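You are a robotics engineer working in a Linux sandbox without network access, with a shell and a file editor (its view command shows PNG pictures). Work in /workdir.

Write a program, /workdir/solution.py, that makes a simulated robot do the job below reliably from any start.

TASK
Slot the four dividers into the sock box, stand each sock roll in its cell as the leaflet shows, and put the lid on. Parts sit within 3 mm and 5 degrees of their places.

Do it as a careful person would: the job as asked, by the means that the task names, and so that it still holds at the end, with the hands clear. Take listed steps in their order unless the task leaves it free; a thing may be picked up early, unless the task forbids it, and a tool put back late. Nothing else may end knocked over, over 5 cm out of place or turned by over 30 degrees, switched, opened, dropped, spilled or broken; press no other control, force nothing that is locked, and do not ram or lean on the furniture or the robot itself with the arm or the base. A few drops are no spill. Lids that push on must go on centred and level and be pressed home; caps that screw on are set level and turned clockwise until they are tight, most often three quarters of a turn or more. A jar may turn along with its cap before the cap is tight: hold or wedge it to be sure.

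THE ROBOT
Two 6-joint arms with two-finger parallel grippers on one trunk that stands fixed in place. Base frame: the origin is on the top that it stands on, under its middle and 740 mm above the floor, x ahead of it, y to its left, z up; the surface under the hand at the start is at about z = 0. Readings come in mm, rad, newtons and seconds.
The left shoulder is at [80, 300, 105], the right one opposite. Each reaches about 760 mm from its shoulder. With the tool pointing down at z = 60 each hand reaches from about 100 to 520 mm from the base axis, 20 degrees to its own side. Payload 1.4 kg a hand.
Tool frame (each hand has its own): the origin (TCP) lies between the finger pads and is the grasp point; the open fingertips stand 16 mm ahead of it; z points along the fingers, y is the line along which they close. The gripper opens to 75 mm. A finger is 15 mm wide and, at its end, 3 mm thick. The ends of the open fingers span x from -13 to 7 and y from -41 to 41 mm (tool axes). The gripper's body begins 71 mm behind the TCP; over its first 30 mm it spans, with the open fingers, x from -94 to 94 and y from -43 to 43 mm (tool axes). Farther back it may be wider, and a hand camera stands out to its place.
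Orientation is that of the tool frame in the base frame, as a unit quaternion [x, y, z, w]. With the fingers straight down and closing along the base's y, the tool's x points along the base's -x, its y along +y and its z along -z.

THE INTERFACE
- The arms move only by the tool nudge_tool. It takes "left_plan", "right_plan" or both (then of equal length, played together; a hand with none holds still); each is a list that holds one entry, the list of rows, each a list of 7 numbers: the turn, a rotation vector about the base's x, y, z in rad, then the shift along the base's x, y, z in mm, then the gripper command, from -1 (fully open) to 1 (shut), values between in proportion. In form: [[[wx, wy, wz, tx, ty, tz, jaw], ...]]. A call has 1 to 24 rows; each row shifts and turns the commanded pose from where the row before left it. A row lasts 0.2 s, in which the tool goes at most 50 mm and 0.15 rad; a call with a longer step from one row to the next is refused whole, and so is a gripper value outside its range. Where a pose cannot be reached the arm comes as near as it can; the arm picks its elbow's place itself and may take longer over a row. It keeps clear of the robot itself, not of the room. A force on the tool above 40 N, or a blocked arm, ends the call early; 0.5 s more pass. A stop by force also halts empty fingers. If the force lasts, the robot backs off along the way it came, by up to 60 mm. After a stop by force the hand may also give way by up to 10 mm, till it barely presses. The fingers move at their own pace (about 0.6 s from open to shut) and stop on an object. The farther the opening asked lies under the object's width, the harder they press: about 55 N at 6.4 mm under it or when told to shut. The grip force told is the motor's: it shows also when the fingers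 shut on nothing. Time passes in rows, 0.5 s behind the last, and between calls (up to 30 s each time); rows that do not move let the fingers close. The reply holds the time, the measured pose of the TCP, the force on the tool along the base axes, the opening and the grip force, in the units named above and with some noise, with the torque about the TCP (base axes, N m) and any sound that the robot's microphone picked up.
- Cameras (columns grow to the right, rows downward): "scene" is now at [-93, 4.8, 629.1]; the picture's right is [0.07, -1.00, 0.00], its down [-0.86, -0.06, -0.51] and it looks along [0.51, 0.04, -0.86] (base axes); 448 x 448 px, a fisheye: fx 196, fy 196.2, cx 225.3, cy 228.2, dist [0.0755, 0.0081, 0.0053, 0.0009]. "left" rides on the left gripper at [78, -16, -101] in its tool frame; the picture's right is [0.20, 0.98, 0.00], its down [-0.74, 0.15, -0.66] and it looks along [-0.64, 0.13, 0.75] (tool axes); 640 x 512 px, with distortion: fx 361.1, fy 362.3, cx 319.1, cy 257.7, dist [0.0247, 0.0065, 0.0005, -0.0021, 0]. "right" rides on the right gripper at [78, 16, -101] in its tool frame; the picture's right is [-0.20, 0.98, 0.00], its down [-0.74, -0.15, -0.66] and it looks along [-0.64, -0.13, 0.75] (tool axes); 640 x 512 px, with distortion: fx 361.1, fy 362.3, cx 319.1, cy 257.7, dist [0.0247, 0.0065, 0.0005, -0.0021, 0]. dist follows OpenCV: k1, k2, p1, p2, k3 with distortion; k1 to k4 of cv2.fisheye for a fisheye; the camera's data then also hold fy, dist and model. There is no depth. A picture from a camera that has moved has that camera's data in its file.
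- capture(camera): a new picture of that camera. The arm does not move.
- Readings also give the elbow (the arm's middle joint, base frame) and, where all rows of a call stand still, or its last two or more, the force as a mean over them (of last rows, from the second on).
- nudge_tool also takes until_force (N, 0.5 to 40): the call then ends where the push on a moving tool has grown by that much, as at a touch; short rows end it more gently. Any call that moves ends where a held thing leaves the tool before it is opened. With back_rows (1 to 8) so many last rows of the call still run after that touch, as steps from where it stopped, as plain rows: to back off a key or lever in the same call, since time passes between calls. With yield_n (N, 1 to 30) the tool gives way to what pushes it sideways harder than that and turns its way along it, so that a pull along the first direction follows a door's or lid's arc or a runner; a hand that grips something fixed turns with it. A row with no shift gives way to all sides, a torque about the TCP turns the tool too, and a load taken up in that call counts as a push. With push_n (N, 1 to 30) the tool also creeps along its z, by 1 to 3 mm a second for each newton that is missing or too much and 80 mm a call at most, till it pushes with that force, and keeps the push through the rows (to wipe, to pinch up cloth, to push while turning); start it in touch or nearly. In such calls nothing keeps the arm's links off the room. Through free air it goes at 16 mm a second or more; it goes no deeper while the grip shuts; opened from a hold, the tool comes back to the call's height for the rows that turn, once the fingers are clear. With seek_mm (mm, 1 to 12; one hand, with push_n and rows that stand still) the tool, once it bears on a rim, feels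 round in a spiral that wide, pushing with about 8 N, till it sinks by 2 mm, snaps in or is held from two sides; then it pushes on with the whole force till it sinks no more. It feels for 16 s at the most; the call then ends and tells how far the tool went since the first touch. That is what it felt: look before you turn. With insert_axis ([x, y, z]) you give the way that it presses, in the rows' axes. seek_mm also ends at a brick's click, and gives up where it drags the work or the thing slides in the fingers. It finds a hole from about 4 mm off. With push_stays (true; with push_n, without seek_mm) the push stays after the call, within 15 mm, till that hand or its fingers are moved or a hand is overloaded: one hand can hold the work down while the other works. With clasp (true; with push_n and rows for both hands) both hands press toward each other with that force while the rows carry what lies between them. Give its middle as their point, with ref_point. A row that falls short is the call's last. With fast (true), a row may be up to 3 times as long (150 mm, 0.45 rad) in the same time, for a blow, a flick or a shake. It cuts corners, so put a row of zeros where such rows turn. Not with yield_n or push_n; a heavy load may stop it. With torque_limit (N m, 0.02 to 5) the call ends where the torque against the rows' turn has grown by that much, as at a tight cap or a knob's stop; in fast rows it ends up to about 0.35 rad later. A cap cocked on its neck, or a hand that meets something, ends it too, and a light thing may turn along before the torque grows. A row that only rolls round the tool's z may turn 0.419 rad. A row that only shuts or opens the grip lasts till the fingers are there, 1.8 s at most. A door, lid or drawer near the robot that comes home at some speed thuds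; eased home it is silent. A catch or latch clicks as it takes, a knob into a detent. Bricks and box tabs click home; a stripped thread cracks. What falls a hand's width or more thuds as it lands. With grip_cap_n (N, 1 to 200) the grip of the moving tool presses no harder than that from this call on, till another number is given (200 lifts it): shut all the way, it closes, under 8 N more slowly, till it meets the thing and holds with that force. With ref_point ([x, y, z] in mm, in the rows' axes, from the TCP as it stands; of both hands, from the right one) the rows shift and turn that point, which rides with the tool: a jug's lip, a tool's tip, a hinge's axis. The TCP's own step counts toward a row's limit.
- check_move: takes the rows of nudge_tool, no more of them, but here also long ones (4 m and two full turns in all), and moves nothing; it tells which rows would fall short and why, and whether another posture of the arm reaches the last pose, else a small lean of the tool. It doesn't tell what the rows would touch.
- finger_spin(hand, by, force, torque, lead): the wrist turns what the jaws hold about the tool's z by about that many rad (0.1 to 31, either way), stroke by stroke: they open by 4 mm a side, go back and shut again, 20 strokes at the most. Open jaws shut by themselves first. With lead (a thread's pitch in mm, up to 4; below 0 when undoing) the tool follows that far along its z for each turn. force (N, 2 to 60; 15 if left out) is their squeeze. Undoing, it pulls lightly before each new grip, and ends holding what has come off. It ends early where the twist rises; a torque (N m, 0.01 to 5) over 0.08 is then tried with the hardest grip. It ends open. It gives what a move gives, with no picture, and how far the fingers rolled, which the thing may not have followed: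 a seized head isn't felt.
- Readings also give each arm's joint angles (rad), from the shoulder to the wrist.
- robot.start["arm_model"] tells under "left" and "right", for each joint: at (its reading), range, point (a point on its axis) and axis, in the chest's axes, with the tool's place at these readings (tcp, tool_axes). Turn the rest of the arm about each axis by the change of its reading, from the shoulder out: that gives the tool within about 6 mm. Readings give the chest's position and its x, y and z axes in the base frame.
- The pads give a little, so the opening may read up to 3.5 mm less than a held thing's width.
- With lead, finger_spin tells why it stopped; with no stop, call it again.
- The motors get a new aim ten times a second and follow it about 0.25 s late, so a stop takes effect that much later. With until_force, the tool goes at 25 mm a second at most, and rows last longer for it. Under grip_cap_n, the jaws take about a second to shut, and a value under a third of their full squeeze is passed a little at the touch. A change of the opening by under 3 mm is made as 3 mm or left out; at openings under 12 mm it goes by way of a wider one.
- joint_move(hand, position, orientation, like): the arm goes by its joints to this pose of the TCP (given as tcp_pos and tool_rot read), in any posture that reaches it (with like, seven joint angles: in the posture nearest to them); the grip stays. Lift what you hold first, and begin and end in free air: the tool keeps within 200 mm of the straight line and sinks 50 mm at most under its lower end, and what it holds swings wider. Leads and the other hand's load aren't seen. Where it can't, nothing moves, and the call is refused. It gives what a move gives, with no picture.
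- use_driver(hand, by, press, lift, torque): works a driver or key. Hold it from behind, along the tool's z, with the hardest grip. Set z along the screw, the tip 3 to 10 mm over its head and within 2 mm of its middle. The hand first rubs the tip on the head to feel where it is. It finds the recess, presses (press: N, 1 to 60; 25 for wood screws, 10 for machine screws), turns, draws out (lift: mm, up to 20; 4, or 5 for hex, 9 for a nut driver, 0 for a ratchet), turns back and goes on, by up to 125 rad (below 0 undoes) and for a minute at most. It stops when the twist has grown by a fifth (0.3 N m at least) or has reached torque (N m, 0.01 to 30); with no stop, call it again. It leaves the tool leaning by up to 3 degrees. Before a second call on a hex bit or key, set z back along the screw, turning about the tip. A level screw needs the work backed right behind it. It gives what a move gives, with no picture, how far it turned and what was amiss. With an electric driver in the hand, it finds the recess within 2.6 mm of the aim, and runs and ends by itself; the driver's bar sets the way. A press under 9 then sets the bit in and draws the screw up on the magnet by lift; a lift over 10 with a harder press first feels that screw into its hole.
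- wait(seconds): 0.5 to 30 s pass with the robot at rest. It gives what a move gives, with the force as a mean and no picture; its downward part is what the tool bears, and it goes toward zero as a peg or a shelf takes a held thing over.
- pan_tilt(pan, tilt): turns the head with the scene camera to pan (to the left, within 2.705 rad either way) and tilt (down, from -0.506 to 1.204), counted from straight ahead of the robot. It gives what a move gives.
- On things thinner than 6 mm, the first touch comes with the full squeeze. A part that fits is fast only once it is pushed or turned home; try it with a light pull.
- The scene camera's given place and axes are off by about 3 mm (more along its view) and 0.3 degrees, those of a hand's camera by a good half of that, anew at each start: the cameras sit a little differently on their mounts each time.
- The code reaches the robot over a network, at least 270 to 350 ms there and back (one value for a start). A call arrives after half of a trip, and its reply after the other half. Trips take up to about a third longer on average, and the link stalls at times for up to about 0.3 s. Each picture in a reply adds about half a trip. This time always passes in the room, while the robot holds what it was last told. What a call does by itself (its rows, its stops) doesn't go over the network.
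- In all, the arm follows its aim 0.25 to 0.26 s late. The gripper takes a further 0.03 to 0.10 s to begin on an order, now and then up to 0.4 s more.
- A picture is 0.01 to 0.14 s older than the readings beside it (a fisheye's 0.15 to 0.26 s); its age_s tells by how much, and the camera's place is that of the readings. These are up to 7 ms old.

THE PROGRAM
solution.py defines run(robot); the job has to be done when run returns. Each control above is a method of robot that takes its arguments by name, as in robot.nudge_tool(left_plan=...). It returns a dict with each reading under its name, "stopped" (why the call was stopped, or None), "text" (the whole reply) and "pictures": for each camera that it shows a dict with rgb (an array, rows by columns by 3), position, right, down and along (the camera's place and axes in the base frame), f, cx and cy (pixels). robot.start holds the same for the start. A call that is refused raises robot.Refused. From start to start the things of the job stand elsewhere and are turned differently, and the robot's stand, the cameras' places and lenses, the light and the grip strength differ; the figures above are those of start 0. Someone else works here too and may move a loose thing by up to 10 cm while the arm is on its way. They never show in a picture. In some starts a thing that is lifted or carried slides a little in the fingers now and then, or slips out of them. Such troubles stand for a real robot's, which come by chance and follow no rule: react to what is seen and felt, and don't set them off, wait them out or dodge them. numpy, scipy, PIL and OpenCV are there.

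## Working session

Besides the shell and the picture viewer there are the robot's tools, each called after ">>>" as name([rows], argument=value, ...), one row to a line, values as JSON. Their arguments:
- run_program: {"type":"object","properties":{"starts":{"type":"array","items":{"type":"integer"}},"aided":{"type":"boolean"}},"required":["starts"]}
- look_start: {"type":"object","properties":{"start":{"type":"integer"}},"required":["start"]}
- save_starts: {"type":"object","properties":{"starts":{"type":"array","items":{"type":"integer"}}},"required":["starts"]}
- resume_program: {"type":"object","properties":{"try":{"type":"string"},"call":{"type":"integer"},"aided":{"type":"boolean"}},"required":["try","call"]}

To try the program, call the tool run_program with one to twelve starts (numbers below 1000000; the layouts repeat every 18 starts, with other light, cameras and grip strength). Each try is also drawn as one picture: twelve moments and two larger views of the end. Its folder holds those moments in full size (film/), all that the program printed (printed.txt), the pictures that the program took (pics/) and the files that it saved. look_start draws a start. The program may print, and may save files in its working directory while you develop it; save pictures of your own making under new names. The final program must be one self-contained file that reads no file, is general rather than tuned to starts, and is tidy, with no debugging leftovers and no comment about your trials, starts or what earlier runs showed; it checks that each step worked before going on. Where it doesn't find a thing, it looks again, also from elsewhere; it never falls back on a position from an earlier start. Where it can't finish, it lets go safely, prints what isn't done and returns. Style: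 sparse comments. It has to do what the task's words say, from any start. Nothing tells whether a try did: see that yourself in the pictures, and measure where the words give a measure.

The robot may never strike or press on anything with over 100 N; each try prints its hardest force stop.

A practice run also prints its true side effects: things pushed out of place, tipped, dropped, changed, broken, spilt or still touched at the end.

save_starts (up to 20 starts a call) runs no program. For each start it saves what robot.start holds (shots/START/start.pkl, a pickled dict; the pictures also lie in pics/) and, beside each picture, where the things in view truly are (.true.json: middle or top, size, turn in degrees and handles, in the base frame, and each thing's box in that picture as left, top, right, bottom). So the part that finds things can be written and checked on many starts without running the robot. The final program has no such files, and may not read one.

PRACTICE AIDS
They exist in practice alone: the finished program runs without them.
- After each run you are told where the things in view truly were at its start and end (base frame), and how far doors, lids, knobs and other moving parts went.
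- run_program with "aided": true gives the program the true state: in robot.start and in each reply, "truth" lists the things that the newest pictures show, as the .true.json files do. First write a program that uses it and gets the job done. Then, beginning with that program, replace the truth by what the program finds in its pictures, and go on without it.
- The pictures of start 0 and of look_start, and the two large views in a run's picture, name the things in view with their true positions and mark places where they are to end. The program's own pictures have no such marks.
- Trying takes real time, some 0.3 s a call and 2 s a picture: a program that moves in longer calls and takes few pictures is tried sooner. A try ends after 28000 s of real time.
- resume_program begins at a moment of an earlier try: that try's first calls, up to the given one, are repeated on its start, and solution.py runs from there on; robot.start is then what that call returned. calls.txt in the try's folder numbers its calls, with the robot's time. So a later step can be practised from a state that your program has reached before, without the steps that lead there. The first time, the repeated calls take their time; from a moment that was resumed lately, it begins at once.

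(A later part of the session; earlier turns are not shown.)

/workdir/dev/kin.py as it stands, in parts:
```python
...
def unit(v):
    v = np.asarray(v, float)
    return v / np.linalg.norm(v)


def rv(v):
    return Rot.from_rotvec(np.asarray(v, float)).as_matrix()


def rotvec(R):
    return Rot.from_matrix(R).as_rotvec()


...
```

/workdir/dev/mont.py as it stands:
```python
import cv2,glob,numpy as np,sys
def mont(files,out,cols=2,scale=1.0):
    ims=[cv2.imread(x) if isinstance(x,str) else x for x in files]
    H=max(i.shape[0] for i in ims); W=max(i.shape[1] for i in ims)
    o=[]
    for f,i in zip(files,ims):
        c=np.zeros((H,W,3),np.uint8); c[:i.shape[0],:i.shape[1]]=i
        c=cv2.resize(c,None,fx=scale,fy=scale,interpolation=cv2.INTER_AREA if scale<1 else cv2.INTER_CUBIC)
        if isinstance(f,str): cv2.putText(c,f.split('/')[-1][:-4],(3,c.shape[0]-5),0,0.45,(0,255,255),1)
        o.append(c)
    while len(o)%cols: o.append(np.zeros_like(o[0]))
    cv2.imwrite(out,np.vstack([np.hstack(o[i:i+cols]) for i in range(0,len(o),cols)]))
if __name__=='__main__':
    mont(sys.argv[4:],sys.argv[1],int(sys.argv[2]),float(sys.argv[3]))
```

View /workdir/pics/a.png

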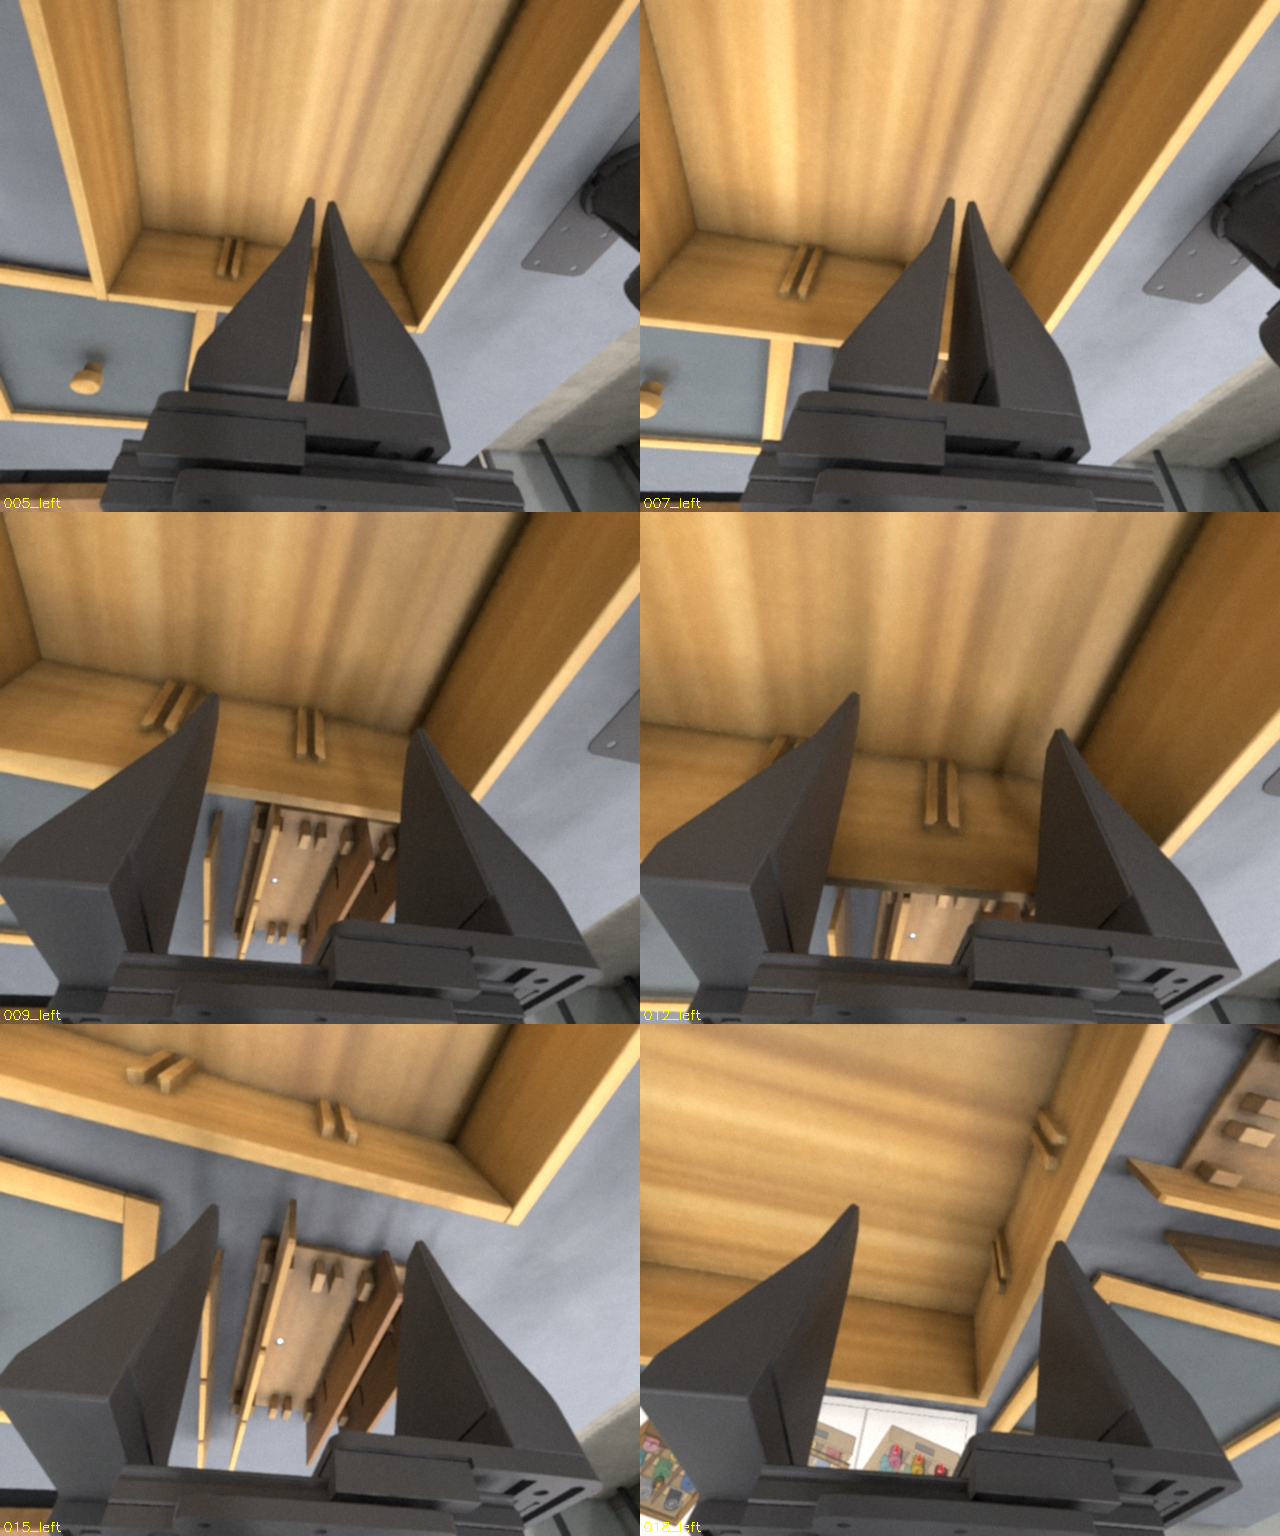

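View /workdir/pics/b.png

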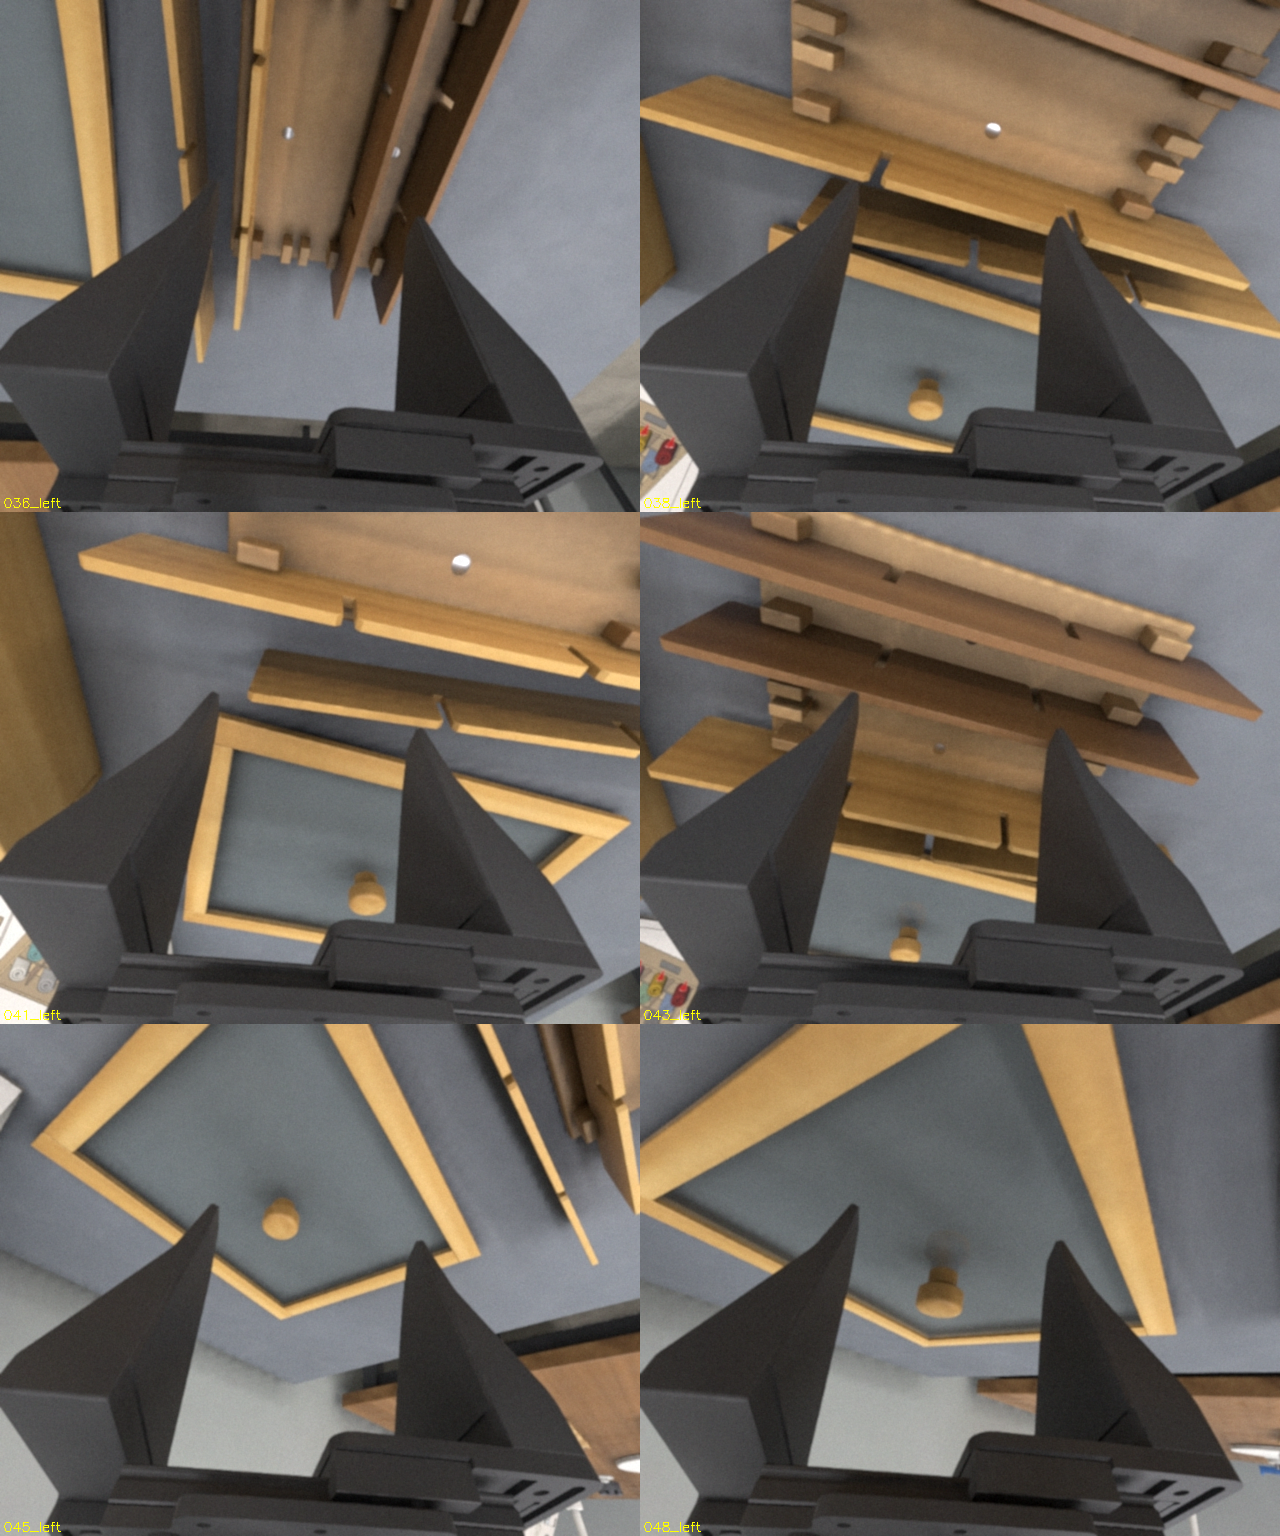

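```bash
cd /workdir; cat > dev/cam.py <<'EOF'
import cv2
from scipy.ndimage import map_coordinates


class View:
    """A picture with its lens and its place (R: camera axes as columns, p: position)."""

    def __init__(self, pic):
        self.rgb = np.asarray(pic['rgb'])
        self.h, self.w = self.rgb.shape[:2]
        self.f = np.array([pic['f'], pic.get('fy', pic['f'])])
        self.c = np.array([pic['cx'], pic['cy']])
        self.k = np.array(pic.get('dist', np.zeros(5)), float)
        self.fish = pic.get('model') == 'fisheye'
        self.p = np.array(pic['position'], float)
        self.R = Rot.from_matrix(np.array([pic['right'], pic['down'], pic['along']]).T).as_matrix()

    def pix(self, X):
        """Pixels of points given in the camera's frame."""
        X = np.asarray(X, float)
        k = self.k
        if self.fish:
            r = np.hypot(X[..., 0], X[..., 1]) + 1e-9
            t = np.arctan2(r, X[..., 2])
            t2 = t * t
            s = t * (1 + t2 * (k[0] + t2 * (k[1] + t2 * (k[2] + t2 * k[3])))) / r
            return X[..., :2] * s[..., None] * self.f + self.c
        z = np.maximum(X[..., 2], 1e-3)
        x, y = np.clip(X[..., 0] / z, -3, 3), np.clip(X[..., 1] / z, -3, 3)
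        r2 = np.minimum(x * x + y * y, 2.0)
        s = 1 + r2 * (k[0] + r2 * (k[1] + r2 * k[4]))
        u = x * s + 2 * k[2] * x * y + k[3] * (r2 + 2 * x * x)
        v = y * s + 2 * k[3] * x * y + k[2] * (r2 + 2 * y * y)
        return np.stack([u, v], -1) * self.f + self.c

    def project(self, P):
        return self.pix((np.asarray(P, float) - self.p) @ self.R)

    def rays(self, uv):
        """Unit rays in the camera's frame."""
        uv = np.asarray(uv, float)
        K = np.array([[self.f[0], 0, self.c[0]], [0, self.f[1], self.c[1]], [0, 0, 1]])
        flat = uv.reshape(-1, 1, 2)
        xy = (cv2.fisheye.undistortPoints(flat, K, self.k[:4]) if self.fish else cv2.undistortPoints(flat, K, self.k)).reshape(-1, 2)
        d = np.c_[xy, np.ones(len(xy))]
        return (d / np.linalg.norm(d, axis=1)[:, None]).reshape(*uv.shape[:-1], 3)

    def on_plane(self, uv, z):
        d = self.rays(uv) @ self.R.T
        return self.p + d * ((z - self.p[2]) / d[..., 2])[..., None]
EOF
cat > dev/t1.py <<'EOF'
import sys,pickle,glob; sys.path.insert(0,'/workdir/dev')
exec(open('/workdir/dev/kin.py').read()); exec(open('/workdir/dev/cam.py').read())
from mont import mont
def rect(a,b,z): 
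    c=np.array([[a,b,z],[-a,b,z],[-a,-b,z],[a,-b,z]],float); return [(c[i],c[(i+1)%4]) for i in range(4)]
segs=rect(116,137,80)+rect(109,130,80)+rect(109,130,6)
out=[]
for f in sorted(glob.glob('/workdir/runs/005_start2/snap*'))[:12]:
    r=pickle.load(open(f,'rb')); v=View(r['pictures']['left'])
    im=v.rgb[...,::-1].copy()
    for a,b in segs:
        P=np.linspace(a,b,60)+[325,280,0]
        for u in v.project(P):
            if abs(u).max()<2000: cv2.circle(im,tuple(int(x) for x in u.round()),1,(0,0,255),-1)
    out.append(im)
mont([out[i] for i in (0,1,3,5,8,10)],'/workdir/pics/a.png',3,0.7)
print(r.keys(), r.get('truth'))
EOF
python3 dev/t1.py
```

```text
dict_keys(['stopped', 'text', 't', 'left_tcp_pos', 'left_tool_rot', 'left_wrist_force', 'left_wrist_torque', 'left_width', 'left_grip_force', 'left_joint angles', 'left_elbow', 'left hand out of reach, approached as far as the arm can', 'right_tcp_pos', 'right_tool_rot', 'right_wrist_force', 'right_wrist_torque', 'right_width', 'right_grip_force', 'right_joint angles', 'right_elbow', "left joints allow a turn about the tool's z of", 'chest position', 'chest axes', 'head pan, tilt', 'truth', 'pictures', 'taken']) [{'name': 'long divider', 'centre': [329.0, 642.0, 24.0], 'size': [258.0, 4.0, 48.0], 'yaw': -87.0, 'tilt': 0, 'foot_top_z': [0.0, 48.0]}, {'name': 'short divider', 'centre': [194.0, 590.0, 32.0], 'size': [216.0, 4.0, 48.0], 'yaw': -90.0, 'tilt': 0, 'foot_top_z': [8.0, 56.0]}, {'name': 'long divider', 'centre': [296.0, 590.0, 32.0], 'size': [258.0, 4.0, 48.0], 'yaw': -90.0, 'tilt': 0, 'foot_top_z': [8.0, 56.0]}, {'name': 'short divider', 'centre': [228.0, 590.0, 32.0], 'size': [216.0, 4.0, 48.0], 'yaw': -90.0, 'tilt': 0, 'foot_top_z': [8.0, 56.0]}, {'name': 'black sock roll', 'centre': [126.0, 54.0, 32.0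], 'size': [48.0, 48.0, 64.0], 'yaw': 146.0, 'tilt': 0, 'foot_top_z': [0.0, 64.0]}, {'name': 'grey sock roll', 'centre': [48.0, -146.0, 32.0], 'size': [48.0, 48.0, 64.0], 'yaw': 95.0, 'tilt': 0, 'foot_top_z': [0.0, 64.0]}, {'name': 'white sock roll', 'centre': [360.0, 61.0, 32.0], 'size': [48.0, 48.0, 64.0], 'yaw': 29.0, 'tilt': 0, 'foot_top_z': [0.0, 64.0]}, {'name': 'blue sock roll', 'centre': [440.0, -52.0, 32.0], 'size': [48.0, 48.0, 64.0], 'yaw': -151.0, 'tilt': 0, 'foot_top_z': [0.0, 64.0]}, {'name': 'green sock roll', 'centre': [454.0, 94.0, 32.0], 'size': [48.0, 48.0, 64.0], 'yaw': 84.0, 'tilt': 0, 'foot_top_z': [0.0, 64.0]}, {'name': 'teal sock roll', 'centre': [488.0, 24.0, 32.0], 'size': [48.0, 48.0, 64.0], 'yaw': -102.0, 'tilt': 0, 'foot_top_z': [0.0, 64.0]}, {'name': 'red sock roll', 'centre': [283.0, -167.0, 32.0], 'size': [48.0, 48.0, 64.0], 'yaw': 86.0, 'tilt': 0, 'foot_top_z': [0.0, 64.0]}, {'name': 'yellow sock roll', 'centre': [114.0, 172.0, 32.0], 'size': [48.0, 48.0, 64.0], 'yaw': -163.0, 'tilt': 0, 'foot_top_z': [0.0, 64.0]}, {'name': 'pink sock roll', 'centre': [452.0, -188.0, 32.0], 'size': [48.0, 48.0, 64.0], 'yaw': 161.0, 'tilt': 0, 'foot_top_z': [0.0, 64.0]}, {'name': 'sock box lid', 'centre': [498.0, 611.0, 18.0], 'size': [274.0, 232.0, 35.0], 'yaw': 85.0, 'tilt': 0, 'foot_top_z': [0.0, 35.0]}, {'name': 'sock box', 'centre': [325.0, 280.0, 40.0], 'size': [274.0, 232.0, 80.0], 'yaw': -90.0, 'tilt': 0, 'foot_top_z': [0.0, 80.0]}, {'name': 'leaflet', 'centre': [665.0, 238.0, 133.0], 'size': [420.0, 193.0, 265.0], 'yaw': -90.0, 'tilt': 0, 'foot_top_z': [0.0, 265.0]}]
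```

View /workdir/pics/a.png

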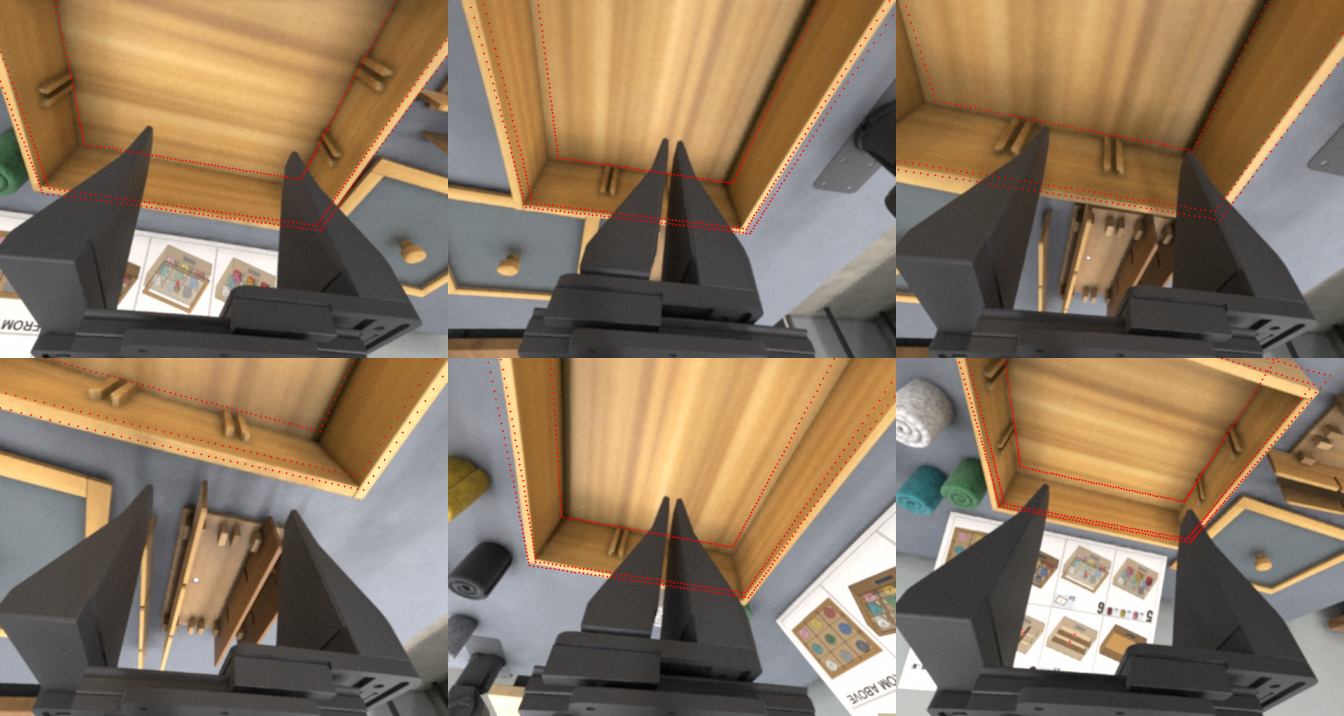

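```bash
cd /workdir; cat > dev/zoom.py <<'EOF'
import cv2,numpy as np,sys
def zoom(im,x0,y0,x1,y1,s,gamma=1.0,grid=20):
    if isinstance(im,str): im=cv2.imread(im)
    c=cv2.resize(im[y0:y1,x0:x1],None,fx=s,fy=s,interpolation=cv2.INTER_CUBIC)
    c=(255*(c/255.)**gamma).astype(np.uint8)
    if grid:
      for x in range((x0//grid+1)*grid,x1,grid):
        X=int((x-x0+.5)*s); cv2.line(c,(X,0),(X,8),(0,255,255)); cv2.putText(c,str(x),(X-12,20),0,0.35,(0,255,255))
        for y in range((y0//grid+1)*grid,y1,grid):
            cv2.circle(c,(X,int((y-y0+.5)*s)),1,(0,255,255),-1)
      for y in range((y0//grid+1)*grid,y1,grid):
        Y=int((y-y0+.5)*s); cv2.putText(c,str(y),(0,Y+4),0,0.35,(0,255,255))
    return c
if __name__=='__main__':
    a=sys.argv; cv2.imwrite(a[1],zoom(a[2],*map(int,a[3:7]),float(a[7]),float(a[8]) if len(a)>8 else 1))
EOF
python3 dev/zoom.py pics/a.png runs/005_start2/pics/002_left.png 0 160 640 512 2 0.6; python3 dev/zoom.py pics/b.png runs/005_start2/pics/024_left.png 90 180 540 512 2.5 0.6; python3 -c "
import pickle,glob
for f in sorted(glob.glob('runs/005_start2/snap*'))[:11]: print(pickle.load(open(f,'rb'))['left_width'],end=' ')"
```

```text
75.0 4.8 4.8 74.7 74.1 74.7 74.7 74.1 3.9 3.9 74.7 
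```

View /workdir/pics/a.png

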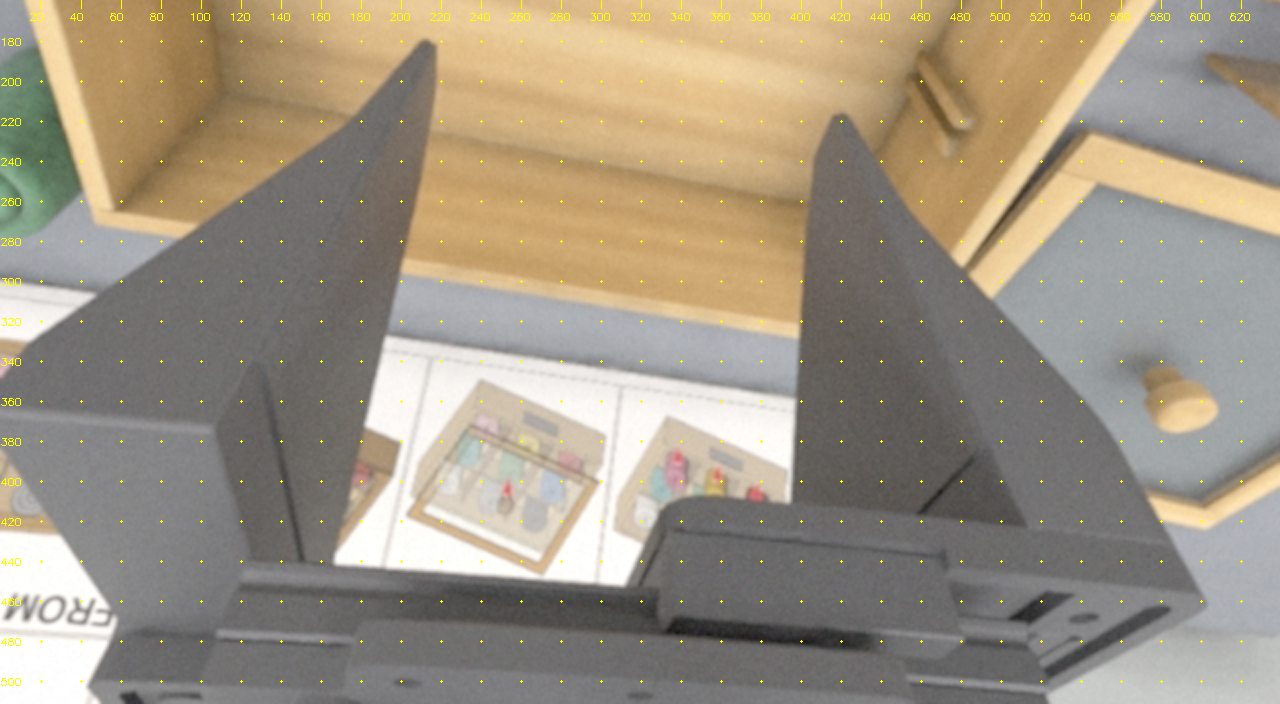

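View /workdir/pics/b.png

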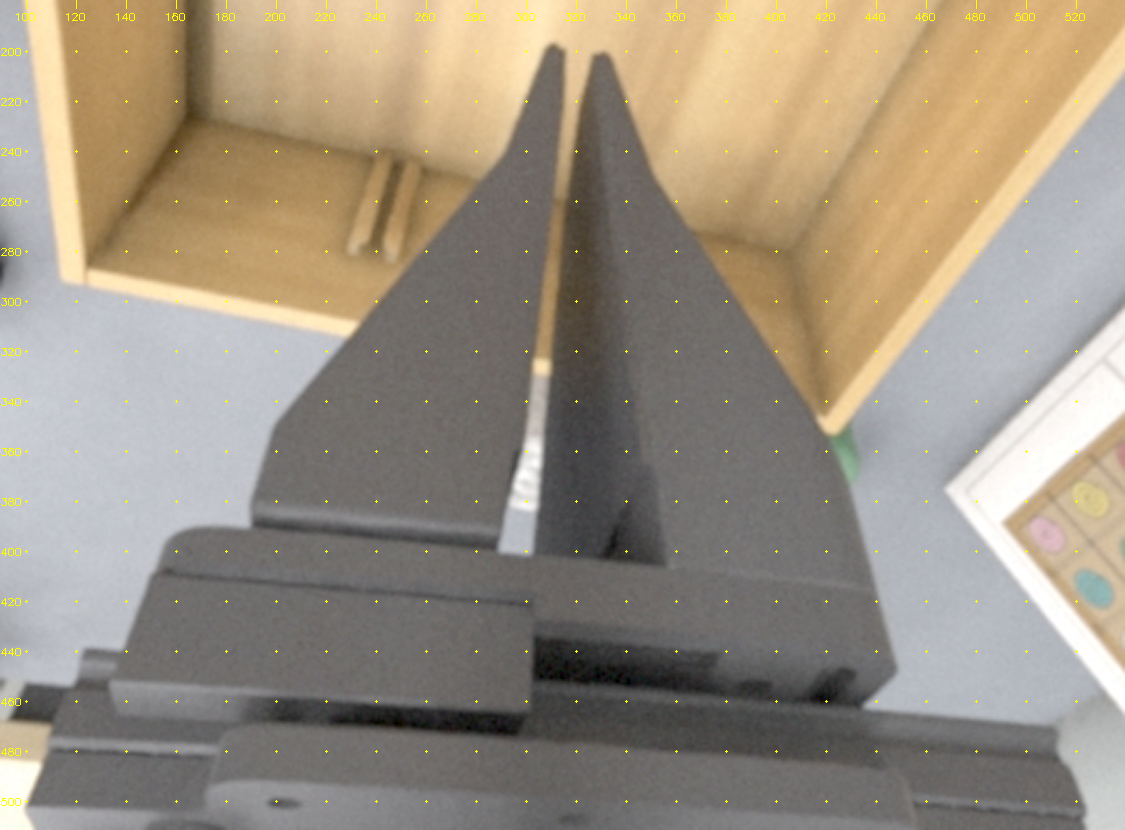

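```bash
cd /workdir; cat > dev/t2.py <<'EOF'
import sys,pickle,glob; sys.path.insert(0,'/workdir/dev')
exec(open('/workdir/dev/kin.py').read()); exec(open('/workdir/dev/cam.py').read())
np.set_printoptions(precision=2,suppress=True)
for i in (0,1,2,3):
  r=pickle.load(open(f'/workdir/shots/{i}/start.pkl','rb'))
  for h in ('left','right'):
    v=View(r['pictures'][h]); R=Rot.from_quat(r[h+'_tool_rot']).as_matrix(); p=np.array(r[h+'_tcp_pos'])
    print(i,h,R.T@(v.p-p),np.round((R.T@v.R).T,4).tolist(),v.f,v.c,v.k.tolist())
r=pickle.load(open('/workdir/runs/005_start2/snap000_left.pkl','rb'))
v=View(r['pictures']['left']); R=Rot.from_quat(r['left_tool_rot']).as_matrix(); p=np.array(r['left_tcp_pos'])
cp=R.T@(v.p-p); cR=R.T@v.R
for s,a,b in [(-1,(213,180),(312,197)),(-1,(172,222),(291,243)),(-1,(12,332),(199,351)),(-1,(107,373),(289,394)),(1,(419,217),(330,201)),(1,(456,267),(351,252)),(1,(552,373),(429,371)),(1,(592,437),(438,417)),(1,(340,409),(165,391)),(1,(407,240),(323,222))]:
    A=np.zeros((3,3)); B=np.zeros(3)
    for uv,w in((a,75),(b,3.9)):
        d=cR@v.rays(np.array(uv,float)); o=cp-np.array([0,s*w/2,0]); M=np.eye(3)-np.outer(d,d); A+=M; B+=M@o
    print(s,np.linalg.solve(A,B))
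# inner edges on the pad plane
for s,uvs in [(-1,[(217,185),(216,215),(200,290),(167,440),(130,340),(107,373)]),(1,[(415,218),(407,240),(400,320),(395,410),(487,385),(513,420)])]:
    for uv in uvs:
        d=cR@v.rays(np.array(uv,float)); t=(s*37.5-cp[1])/d[1]; print(s,uv,cp+t*d)
EOF
python3 dev/t2.py
```

```text
0 left [  77.73  -16.78 -100.69] [[0.2046, 0.9788, -0.0008], [-0.7374, 0.1536, -0.6577], [-0.6437, 0.1351, 0.7533]] [361.1 362.3] [319.1 257.7] [0.0247, 0.0065, 0.0005, -0.0021, 0.0]
0 right [  77.27   15.93 -101.  ] [[-0.2005, 0.9797, 0.0003], [-0.7385, -0.1509, -0.6571], [-0.6437, -0.132, 0.7538]] [361.1 362.3] [319.1 257.7] [0.0247, 0.0065, 0.0005, -0.0021, 0.0]
1 left [  77.66  -16.23 -100.89] [[0.2024, 0.9793, 0.0006], [-0.7386, 0.1531, -0.6565], [-0.643, 0.1324, 0.7543]] [361.1 362.3] [319.1 257.7] [0.0247, 0.0065, 0.0005, -0.0021, 0.0]
1 right [  77.72   16.48 -101.39] [[-0.2043, 0.9789, -0.0003], [-0.7387, -0.1544, -0.6562], [-0.6424, -0.1339, 0.7546]] [361.1 362.3] [319.1 257.7] [0.0247, 0.0065, 0.0005, -0.0021, 0.0]
2 left [  77.36  -16.23 -100.79] [[0.2033, 0.9791, -0.0002], [-0.74, 0.1535, -0.6549], [-0.6412, 0.1333, 0.7558]] [361.1 362.3] [319.1 257.7] [0.0247, 0.0065, 0.0005, -0.0021, 0.0]
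2 right [  77.92   16.28 -101.33] [[-0.2039, 0.979, -0.001], [-0.7383, -0.1545, -0.6566], [-0.643, -0.1331, 0.7543]] [361.1 362.3] [319.1 257.7] [0.0247, 0.0065, 0.0005, -0.0021, 0.0]
3 left [  77.79  -16.34 -100.66] [[0.2041, 0.9789, -0.0003], [-0.7379, 0.1537, -0.6571], [-0.6433, 0.1343, 0.7538]] [361.1 362.3] [319.1 257.7] [0.0247, 0.0065, 0.0005, -0.0021, 0.0]
3 right [  77.72   16.18 -101.63] [[-0.202, 0.9794, -0.0005], [-0.7397, -0.1528, -0.6554], [-0.6419, -0.132, 0.7553]] [361.1 362.3] [319.1 257.7] [0.0247, 0.0065, 0.0005, -0.0021, 0.0]
-1 [ 8.98 -2.3  13.86]
-1 [  8.34  -8.36 -13.17]
-1 [  8.6  -25.84 -55.29]
-1 [  8.13  -5.84 -62.29]
1 [ 7.69  0.93 15.59]
1 [  8.8    6.83 -13.49]
1 [  3.88  26.34 -48.26]
1 [ 10.28  21.46 -65.7 ]
1 [  6.73 -34.13 -63.91]
1 [-3.37  0.44 15.97]
-1 (217, 185) [  9.97 -37.5    9.22]
-1 (216, 215) [ -2.15 -37.5    8.57]
-1 (200, 290) [-16.61 -37.5  -15.33]
-1 (167, 440) [-40.21 -37.5  -54.28]
-1 (130, 340) [ 20.72 -37.5  -62.47]
-1 (107, 373) [ 23.25 -37.5  -70.3 ]
1 (415, 218) [ 6.34 37.5  16.49]
1 (407, 240) [-3.38 37.5  14.66]
1 (400, 320) [-23.89  37.5  -10.18]
1 (395, 410) [-42.61  37.5  -36.97]
1 (487, 385) [ 10.92  37.5  -56.92]
1 (513, 420) [ 14.53  37.5  -66.54]
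```

```bash
cd /workdir; cat > dev/fit.py <<'EOF'
def frame(p=(0, 0, 0), R=None):
    T = np.eye(4)
    T[:3, 3] = p
    if R is not None:
        T[:3, :3] = R
    return T


def inv(T):
    return frame(-T[:3, :3].T @ T[:3, 3], T[:3, :3].T)


def apply(T, P):
    return np.asarray(P, float) @ T[:3, :3].T + T[:3, 3]


def twist(d):
    return frame(d[3:], rv(d[:3]))


def untwist(T):
    return np.r_[rotvec(T[:3, :3]), T[:3, 3]]


FINGER = np.array([[9, 0, 17], [9, 3, 17], [-5, 0, 17], [-5, 3, 17], [9, 8, -13], [-26, 0, -10], [-26, 8, -13]], float)
FINGER_ROOT = np.array([[9, 0, -13], [9, 8, -13], [-26, 0, -10], [-26, 8, -13], [10, 28, -52], [10, 28, -72], [10, 0, -72], [-62, 0, -62], [-62, 28, -62]], float)
CARRIAGE = np.array([[x, y, z] for x in (-60, 10) for y in (-38, 28) for z in (-63, -75)], float)
BODY = np.array([[x, y, z] for x in (-90, 8) for y in (-46, 46) for z in (-70, -85)], float)


def hand_mask(v, cam, width):
    """True where the picture is not covered by the hand; cam is the camera's place in the tool frame."""
    m = np.ones((v.h, v.w), np.uint8)
    near = np.sign(-cam[1, 3])
    parts = [BODY] + [(P + [0, width / 2, 0]) * [1, s, 1] for s in (1, -1) for P in (FINGER, FINGER_ROOT)]
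    parts.append((CARRIAGE + [0, width / 2, 0]))
    for P in parts:
        cv2.fillConvexPoly(m, cv2.convexHull(v.pix(apply(inv(cam), P)).round().astype(np.int32)), 0)
    return cv2.erode(m, np.ones((7, 7), np.uint8)) > 0


def channels(v):
    x = cv2.GaussianBlur(v.rgb.astype(np.float32), (0, 0), 0.8) + 6
    v.lum = np.log(x @ np.float32([0.45, 0.45, 0.1]))
    v.lin = x
    v.chan = np.stack([(x[..., 0] - x[..., 2]) / 255, v.lum])


class Edges:
    """Sample points on a model's edges, with tangents, the side on which a channel is higher, and that channel."""

    def __init__(self):
        self.rows = []

    def line(self, a, b, side, chan, step=5.0, weight=1.0, tag=0):
        a, b = np.asarray(a, float), np.asarray(b, float)
        n = max(1, int(round(np.linalg.norm(b - a) / step)))
        t = unit(b - a)
        for s in (np.arange(n) + 0.5) / n:
            self.rows.append([*(a + s * (b - a)), *t, *side, chan, weight, tag])

    def array(self):
        return np.array(self.rows).reshape(-1, 12)


def profiles(v, E, T, reach):
    """Edge strength across each sample of E, placed by T in the camera's frame."""
    X = apply(T, E[:, :3])
    uv = v.pix(X)
    ok = (X[:, 2] > 25) & (uv > 3).all(1) & (uv < [v.w - 4, v.h - 4]).all(1)
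    E, X, uv = E[ok], X[ok], uv[ok]
    t = v.pix(X + E[:, 3:6] @ T[:3, :3].T * 0.5) - uv
    t /= np.linalg.norm(t, axis=1)[:, None] + 1e-9
    n = np.c_[-t[:, 1], t[:, 0]]
    n *= np.where(((v.pix(X + E[:, 6:9] @ T[:3, :3].T * 0.5) - uv) * n).sum(1) < 0, -1, 1)[:, None]
    s = np.arange(-reach - 1, reach + 2)
    at = uv[:, None, None] + s[None, :, None, None] * n[:, None, None] + np.array([-2.0, 0, 2])[None, None, :, None] * t[:, None, None]
    c = np.broadcast_to(E[:, 9, None, None], at.shape[:3])
    val = map_coordinates(v.chan, [c, at[..., 1], at[..., 0]], order=1, mode='nearest').mean(2)
    g = val[:, 2:] - val[:, :-2]
    mid = at[:, 1:-1, 1].round().astype(int)
    seen = (mid >= 1).all(2) & (mid < [v.w - 1, v.h - 1]).all(2)
    seen &= v.free[np.clip(mid[..., 1], 0, v.h - 1), np.clip(mid[..., 0], 0, v.w - 1)]
    J = np.stack([((v.pix(apply(T @ twist(d * e), E[:, :3])) - uv) * n).sum(1) / e
                  for d, e in zip(np.eye(6), [1e-4] * 3 + [0.02] * 3)], 1)
    return E, uv, n, g * seen, seen, J


def fit(v, model, T0, C, coarse=True, sigma=0.6):
    """Place of a model in the camera's frame from its edges; T0 is the guess, C the covariance of a twist of it."""
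    rng = np.random.default_rng(0)
    Ci = np.linalg.inv(C)
    d = np.zeros(6)
    if coarse:
        E, uv, n, g, seen, J = profiles(v, model(inv(T0)[:3, 3]), T0, 60)
        if len(E) < 8:
            return None
        resp = np.tanh(np.maximum(g, 0) / 0.08).astype(np.float32)
        S = C * 1.5
        for blur in (6, 4.5, 3.5, 2.5, 2, 1.5, 1.2, 1.0):
            r = cv2.GaussianBlur(resp, (0, 1), blur) * np.sqrt(blur) * E[:, 10:11]
            D = rng.multivariate_normal(d, S, 1200)
            k = np.clip((D @ J.T).round().astype(int) + 60, 0, 120)
            score = r[np.arange(len(E)), k].sum(1) - 0.5 * np.einsum('ij,jk,ik->i', D, Ci, D)
            top = D[np.argsort(-score)[:60]]
            d, S = top[:20].mean(0), np.cov(top.T) * 1.3 + C * 1e-4
    for reach in (7, 5, 3, 3, 2):
        T = T0 @ twist(d)
        E, uv, n, g, seen, J = profiles(v, model(inv(T)[:3, 3]), T, reach + 1)
        vis = seen.all(1)
        if vis.sum() < 8:
            return None
        k = 1 + np.argmax(g[:, 1:-1] * np.exp(-0.5 * (np.arange(-reach, reach + 1) / (1.5 * reach)) ** 2), 1)
        i = np.arange(len(g))
        a, b, c = g[i, k - 1], g[i, k], g[i, k + 1]
        good = vis & (b > 0.02) & (b >= a) & (b >= c)
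        off = k - reach - 1 + np.clip(0.5 * (a - c) / np.minimum(a - 2 * b + c, -1e-6), -0.5, 0.5)
        w0 = good * E[:, 10] * np.minimum(b / 0.1, 1) ** 2 / sigma ** 2
        step = np.zeros(6)
        for _ in range(6):
            res = off - J @ step
            w = w0 / (1 + (res / (0.3 * reach)) ** 2) ** 2
            H = J.T @ (J * w[:, None]) + Ci
            step = np.linalg.solve(H, J.T @ (w * off) - Ci @ d)
        d = untwist(twist(d) @ twist(step))
    hit = good & (np.abs(res) < 1.0)
    return dict(T=T0 @ twist(d), C=np.linalg.inv(H), d=d, hits=int(hit.sum()), share=hit.sum() / vis.sum(),
                chi=float(d @ Ci @ d), uv=uv, n=n, off=off, hit=hit, vis=vis, good=good, E=E, res=res, J=J, b=b)
EOF
cat > dev/lib.py <<'EOF'
import sys,pickle,glob,json; sys.path.insert(0,'/workdir/dev')
for f in ('kin','cam','fit'): exec(open(f'/workdir/dev/{f}.py').read())
from mont import mont
from zoom import zoom
np.set_printoptions(precision=2,suppress=True,linewidth=170)
def load(f,h='left'):
    r=pickle.load(open(f,'rb')) if isinstance(f,str) else f
    v=View(r['pictures'][h]); v.r=r
    v.tool=frame(r[h+'_tcp_pos'],Rot.from_quat(r[h+'_tool_rot']).as_matrix())
    v.cam=inv(v.tool)@frame(v.p,v.R)
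    v.free=hand_mask(v,v.cam,r[h+'_width']); channels(v)
    return v
def draw(v,F):
    im=v.rgb[...,::-1].copy(); im[~v.free]=im[~v.free]//2+np.uint8([40,0,0])
    if F is None: return im
    for u,hh,vv in zip(F['uv'],F['hit'],F['vis']):
        if vv: cv2.circle(im,tuple(int(x) for x in u.round()),1,(0,255,0) if hh else (0,0,255),-1)
    return im
EOF
cat > dev/t3.py <<'EOF'
exec(open('/workdir/dev/lib.py').read())
def box_model(eye,W=7.0):
    e=Edges()
    for k,(a,b) in enumerate(((116,137),(137,116))):
        for s in (1,-1):
            u,t=np.eye(3)[k]*s,np.eye(3)[1-k]; z=np.array([0,0,80.])
            e.line(u*a-t*(b-3)+z,u*a+t*(b-3)+z,-u,0 if eye@u<a else 1,tag=1)
            e.line(u*(a-W)-t*(b-10)+z,u*(a-W)+t*(b-10)+z,u,1,tag=2)
    return e.array()
out=[]; res=[]
for run,by,sel in (('005_start2',280,range(12)),('004_start1',80,(5,6,7))):
  fs=sorted(glob.glob(f'/workdir/runs/{run}/snap*'))
  for i in sel:
    v=load(fs[i]); B=frame([325,by,0])
    T0=inv(v.tool@v.cam)@B
    c=v.tool[:3,3]-B[:3,3]; A=np.eye(6); A[3:,:3]=np.cross(c,np.eye(3)).T
    C=A@np.diag(np.r_[[np.radians(2.5)]*3,[6.]*3]**2)@A.T
    F=fit(v,box_model,T0,C); out.append(draw(v,F))
    true=B@inv(F['T'])@inv(v.cam)
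    res.append((v,B@inv(F['T']),B))
    m=[F['res'][F['hit']&(F['E'][:,11]==t)].mean() for t in (1,2)]
    print(i,'dp',true[:3,3]-v.tool[:3,3],'dr',np.degrees(rotvec(true[:3,:3]@v.tool[:3,:3].T)),'tool-frame',np.degrees(rotvec(v.tool[:3,:3].T@true[:3,:3])),F['hits'],'%.2f'%F['share'],np.array(m),'rms %.2f'%F['res'][F['hit']].std())
mont(out[:12],'/workdir/pics/a.png',4,0.55)
pickle.dump([(v.r,T,B) for v,T,B in res],open('/workdir/dev/boxviews.pkl','wb'))
EOF
time python3 dev/t3.py
```

```text
0 dp [2.72 1.77 0.15] dr [-0.4   2.13  1.97] tool-frame [ 0.42  2.11 -1.99] 143 1.00 [-0.03 -0.04] rms 0.17
1 dp [ 0.24  1.24 -0.85] dr [-0.83  2.04  1.58] tool-frame [-2.01  0.9  -1.57] 157 0.94 [0.07 0.08] rms 0.16
2 dp [ 1.02  2.16 -0.35] dr [-1.82  2.53  2.36] tool-frame [-2.6   1.75 -2.34] 91 0.98 [-0.02 -0.02] rms 0.10
3 dp [ 4.22 -3.86  1.75] dr [-2.05  2.06  2.42] tool-frame [-2.13  1.98 -2.43] 77 0.93 [0.04 0.01] rms 0.13
4 dp [ 1.01 -6.68 -0.26] dr [-1.91  1.71  2.16] tool-frame [-1.63  1.95 -2.18] 29 0.67 [ 0.06 -0.  ] rms 0.22
5 dp [ 6.08 -4.08  2.64] dr [-1.65  0.42  1.75] tool-frame [-0.49  1.64 -1.75] 98 1.00 [0.01 0.02] rms 0.12
6 dp [ 0.58 -3.8   3.75] dr [-0.82  2.97  2.63] tool-frame [ 0.85  2.99 -2.6 ] 100 0.98 [0.01 0.02] rms 0.20
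7 dp [ 0.02 -2.8   0.24] dr [0.76 0.68 0.65] tool-frame [-0.72  0.69 -0.67] 25 1.00 [0. 0.] rms 0.11
8 dp [ 1.34  4.71 -0.88] dr [0.09 2.84 2.23] tool-frame [ 2.84  0.22 -2.22] 156 0.97 [-0.02 -0.02] rms 0.17
9 dp [1.86 1.27 0.3 ] dr [-0.15  2.07  1.52] tool-frame [ 0.29  2.06 -1.51] 156 0.95 [-0.   -0.03] rms 0.19
10 dp [-0.14  2.83 -1.94] dr [-0.74  2.11  1.76] tool-frame [ 0.22  2.09 -1.92] 233 0.97 [-0.07 -0.11] rms 0.22
11 dp [ 0.45  1.26 -0.03] dr [-0.26  2.    1.82] tool-frame [ 0.03  2.   -1.84] 216 0.94 [-0.01 -0.02] rms 0.24
5 dp [ 1.42  0.25 -2.61] dr [ 1.24 -0.68 -0.72] tool-frame [-1.4  -0.17  0.72] 178 0.98 [0.01 0.04] rms 0.22
6 dp [ 1.24  1.92 -2.72] dr [ 1.33 -0.14 -0.39] tool-frame [-0.22  1.32  0.38] 146 0.94 [0.05 0.05] rms 0.21
7 dp [ 1.39  0.83 -3.96] dr [ 1.76 -0.22 -0.74] tool-frame [-1.18 -1.34  0.71] 150 0.86 [0.03 0.01] rms 0.18
real	0m1.825s
user	0m2.766s
sys	0m0.293s
```

View /workdir/pics/a.png

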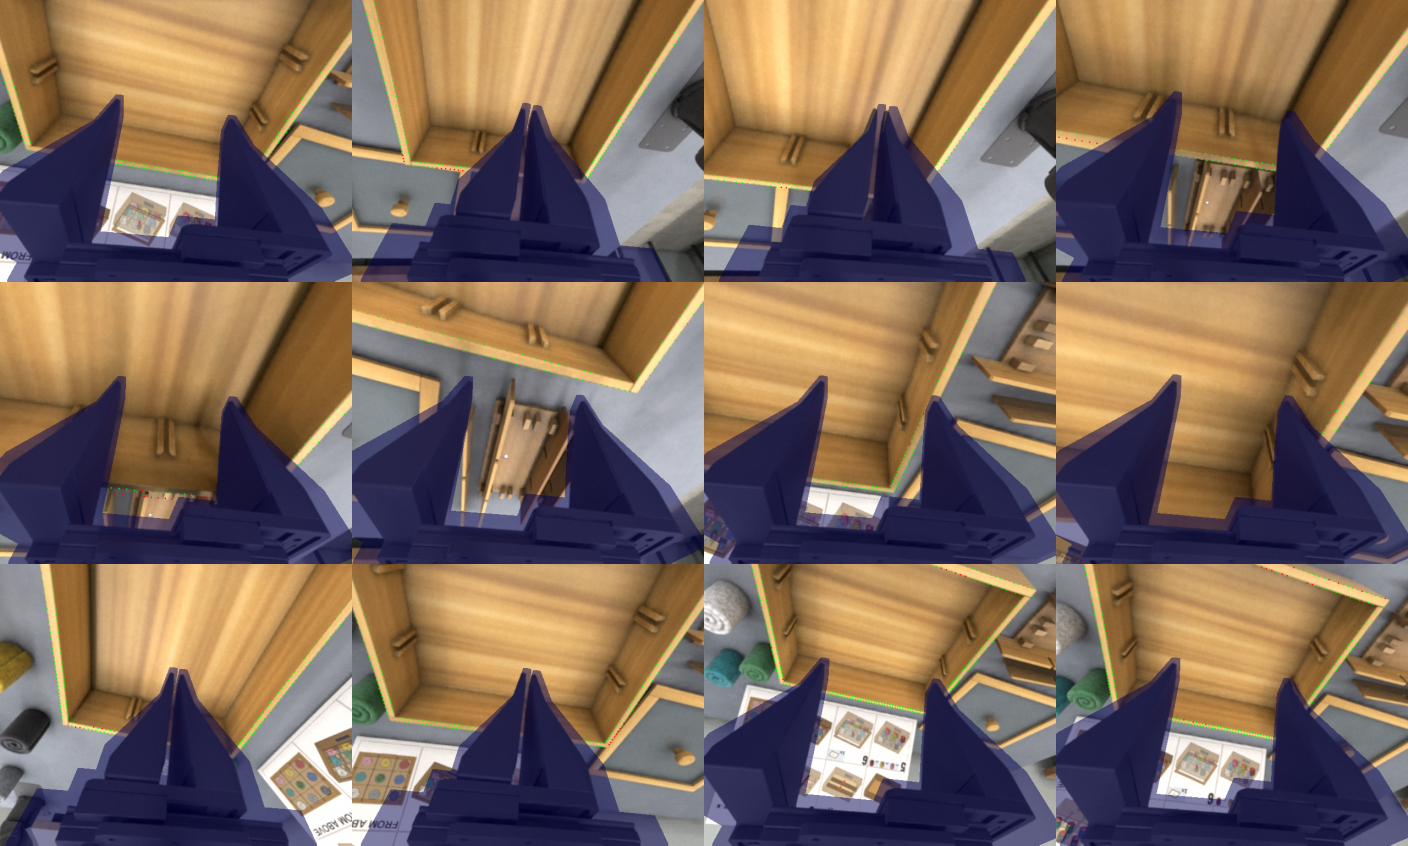

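```bash
cd /workdir; cat >> dev/lib.py <<'EOF'
def rectify(v,Tcam,o,ex,ey,w,h,s,gamma=0.8,grid=10):
    # Tcam: camera pose in the model frame
    a,b=np.meshgrid((np.arange(int(w*s))+.5)/s,(np.arange(int(h*s))+.5)/s)
    P=np.array(o,float)+a[...,None]*np.array(ex,float)+b[...,None]*np.array(ey,float)
    uv=v.pix(apply(inv(Tcam),P)).astype(np.float32)
    im=cv2.remap(np.ascontiguousarray(v.rgb[...,::-1]),uv[...,0],uv[...,1],cv2.INTER_CUBIC)
    im=(255*(im/255.)**gamma).astype(np.uint8)
    if grid:
      for x in np.arange(0,w,grid):
        for y in np.arange(0,h,grid): cv2.circle(im,(int(x*s),int(y*s)),1,(255,255,0),-1)
    return im
EOF
cat > dev/t4.py <<'EOF'
exec(open('/workdir/dev/lib.py').read())
D=pickle.load(open('/workdir/dev/boxviews.pkl','rb'))
out=[]
for i,s in ((13,-1),(14,1),(8,-1),(1,1)):
    r,T,B=D[i]; v=load(r); Tc=inv(B)@T
    for y in (130,125):
        out.append(rectify(v,Tc,[-60,s*y,85],[1,0,0],[0,0,-1],120,90,5))
mont(out,'/workdir/pics/a.png',2,0.8)
EOF
python3 dev/t4.py
```

```text
(no output)
```

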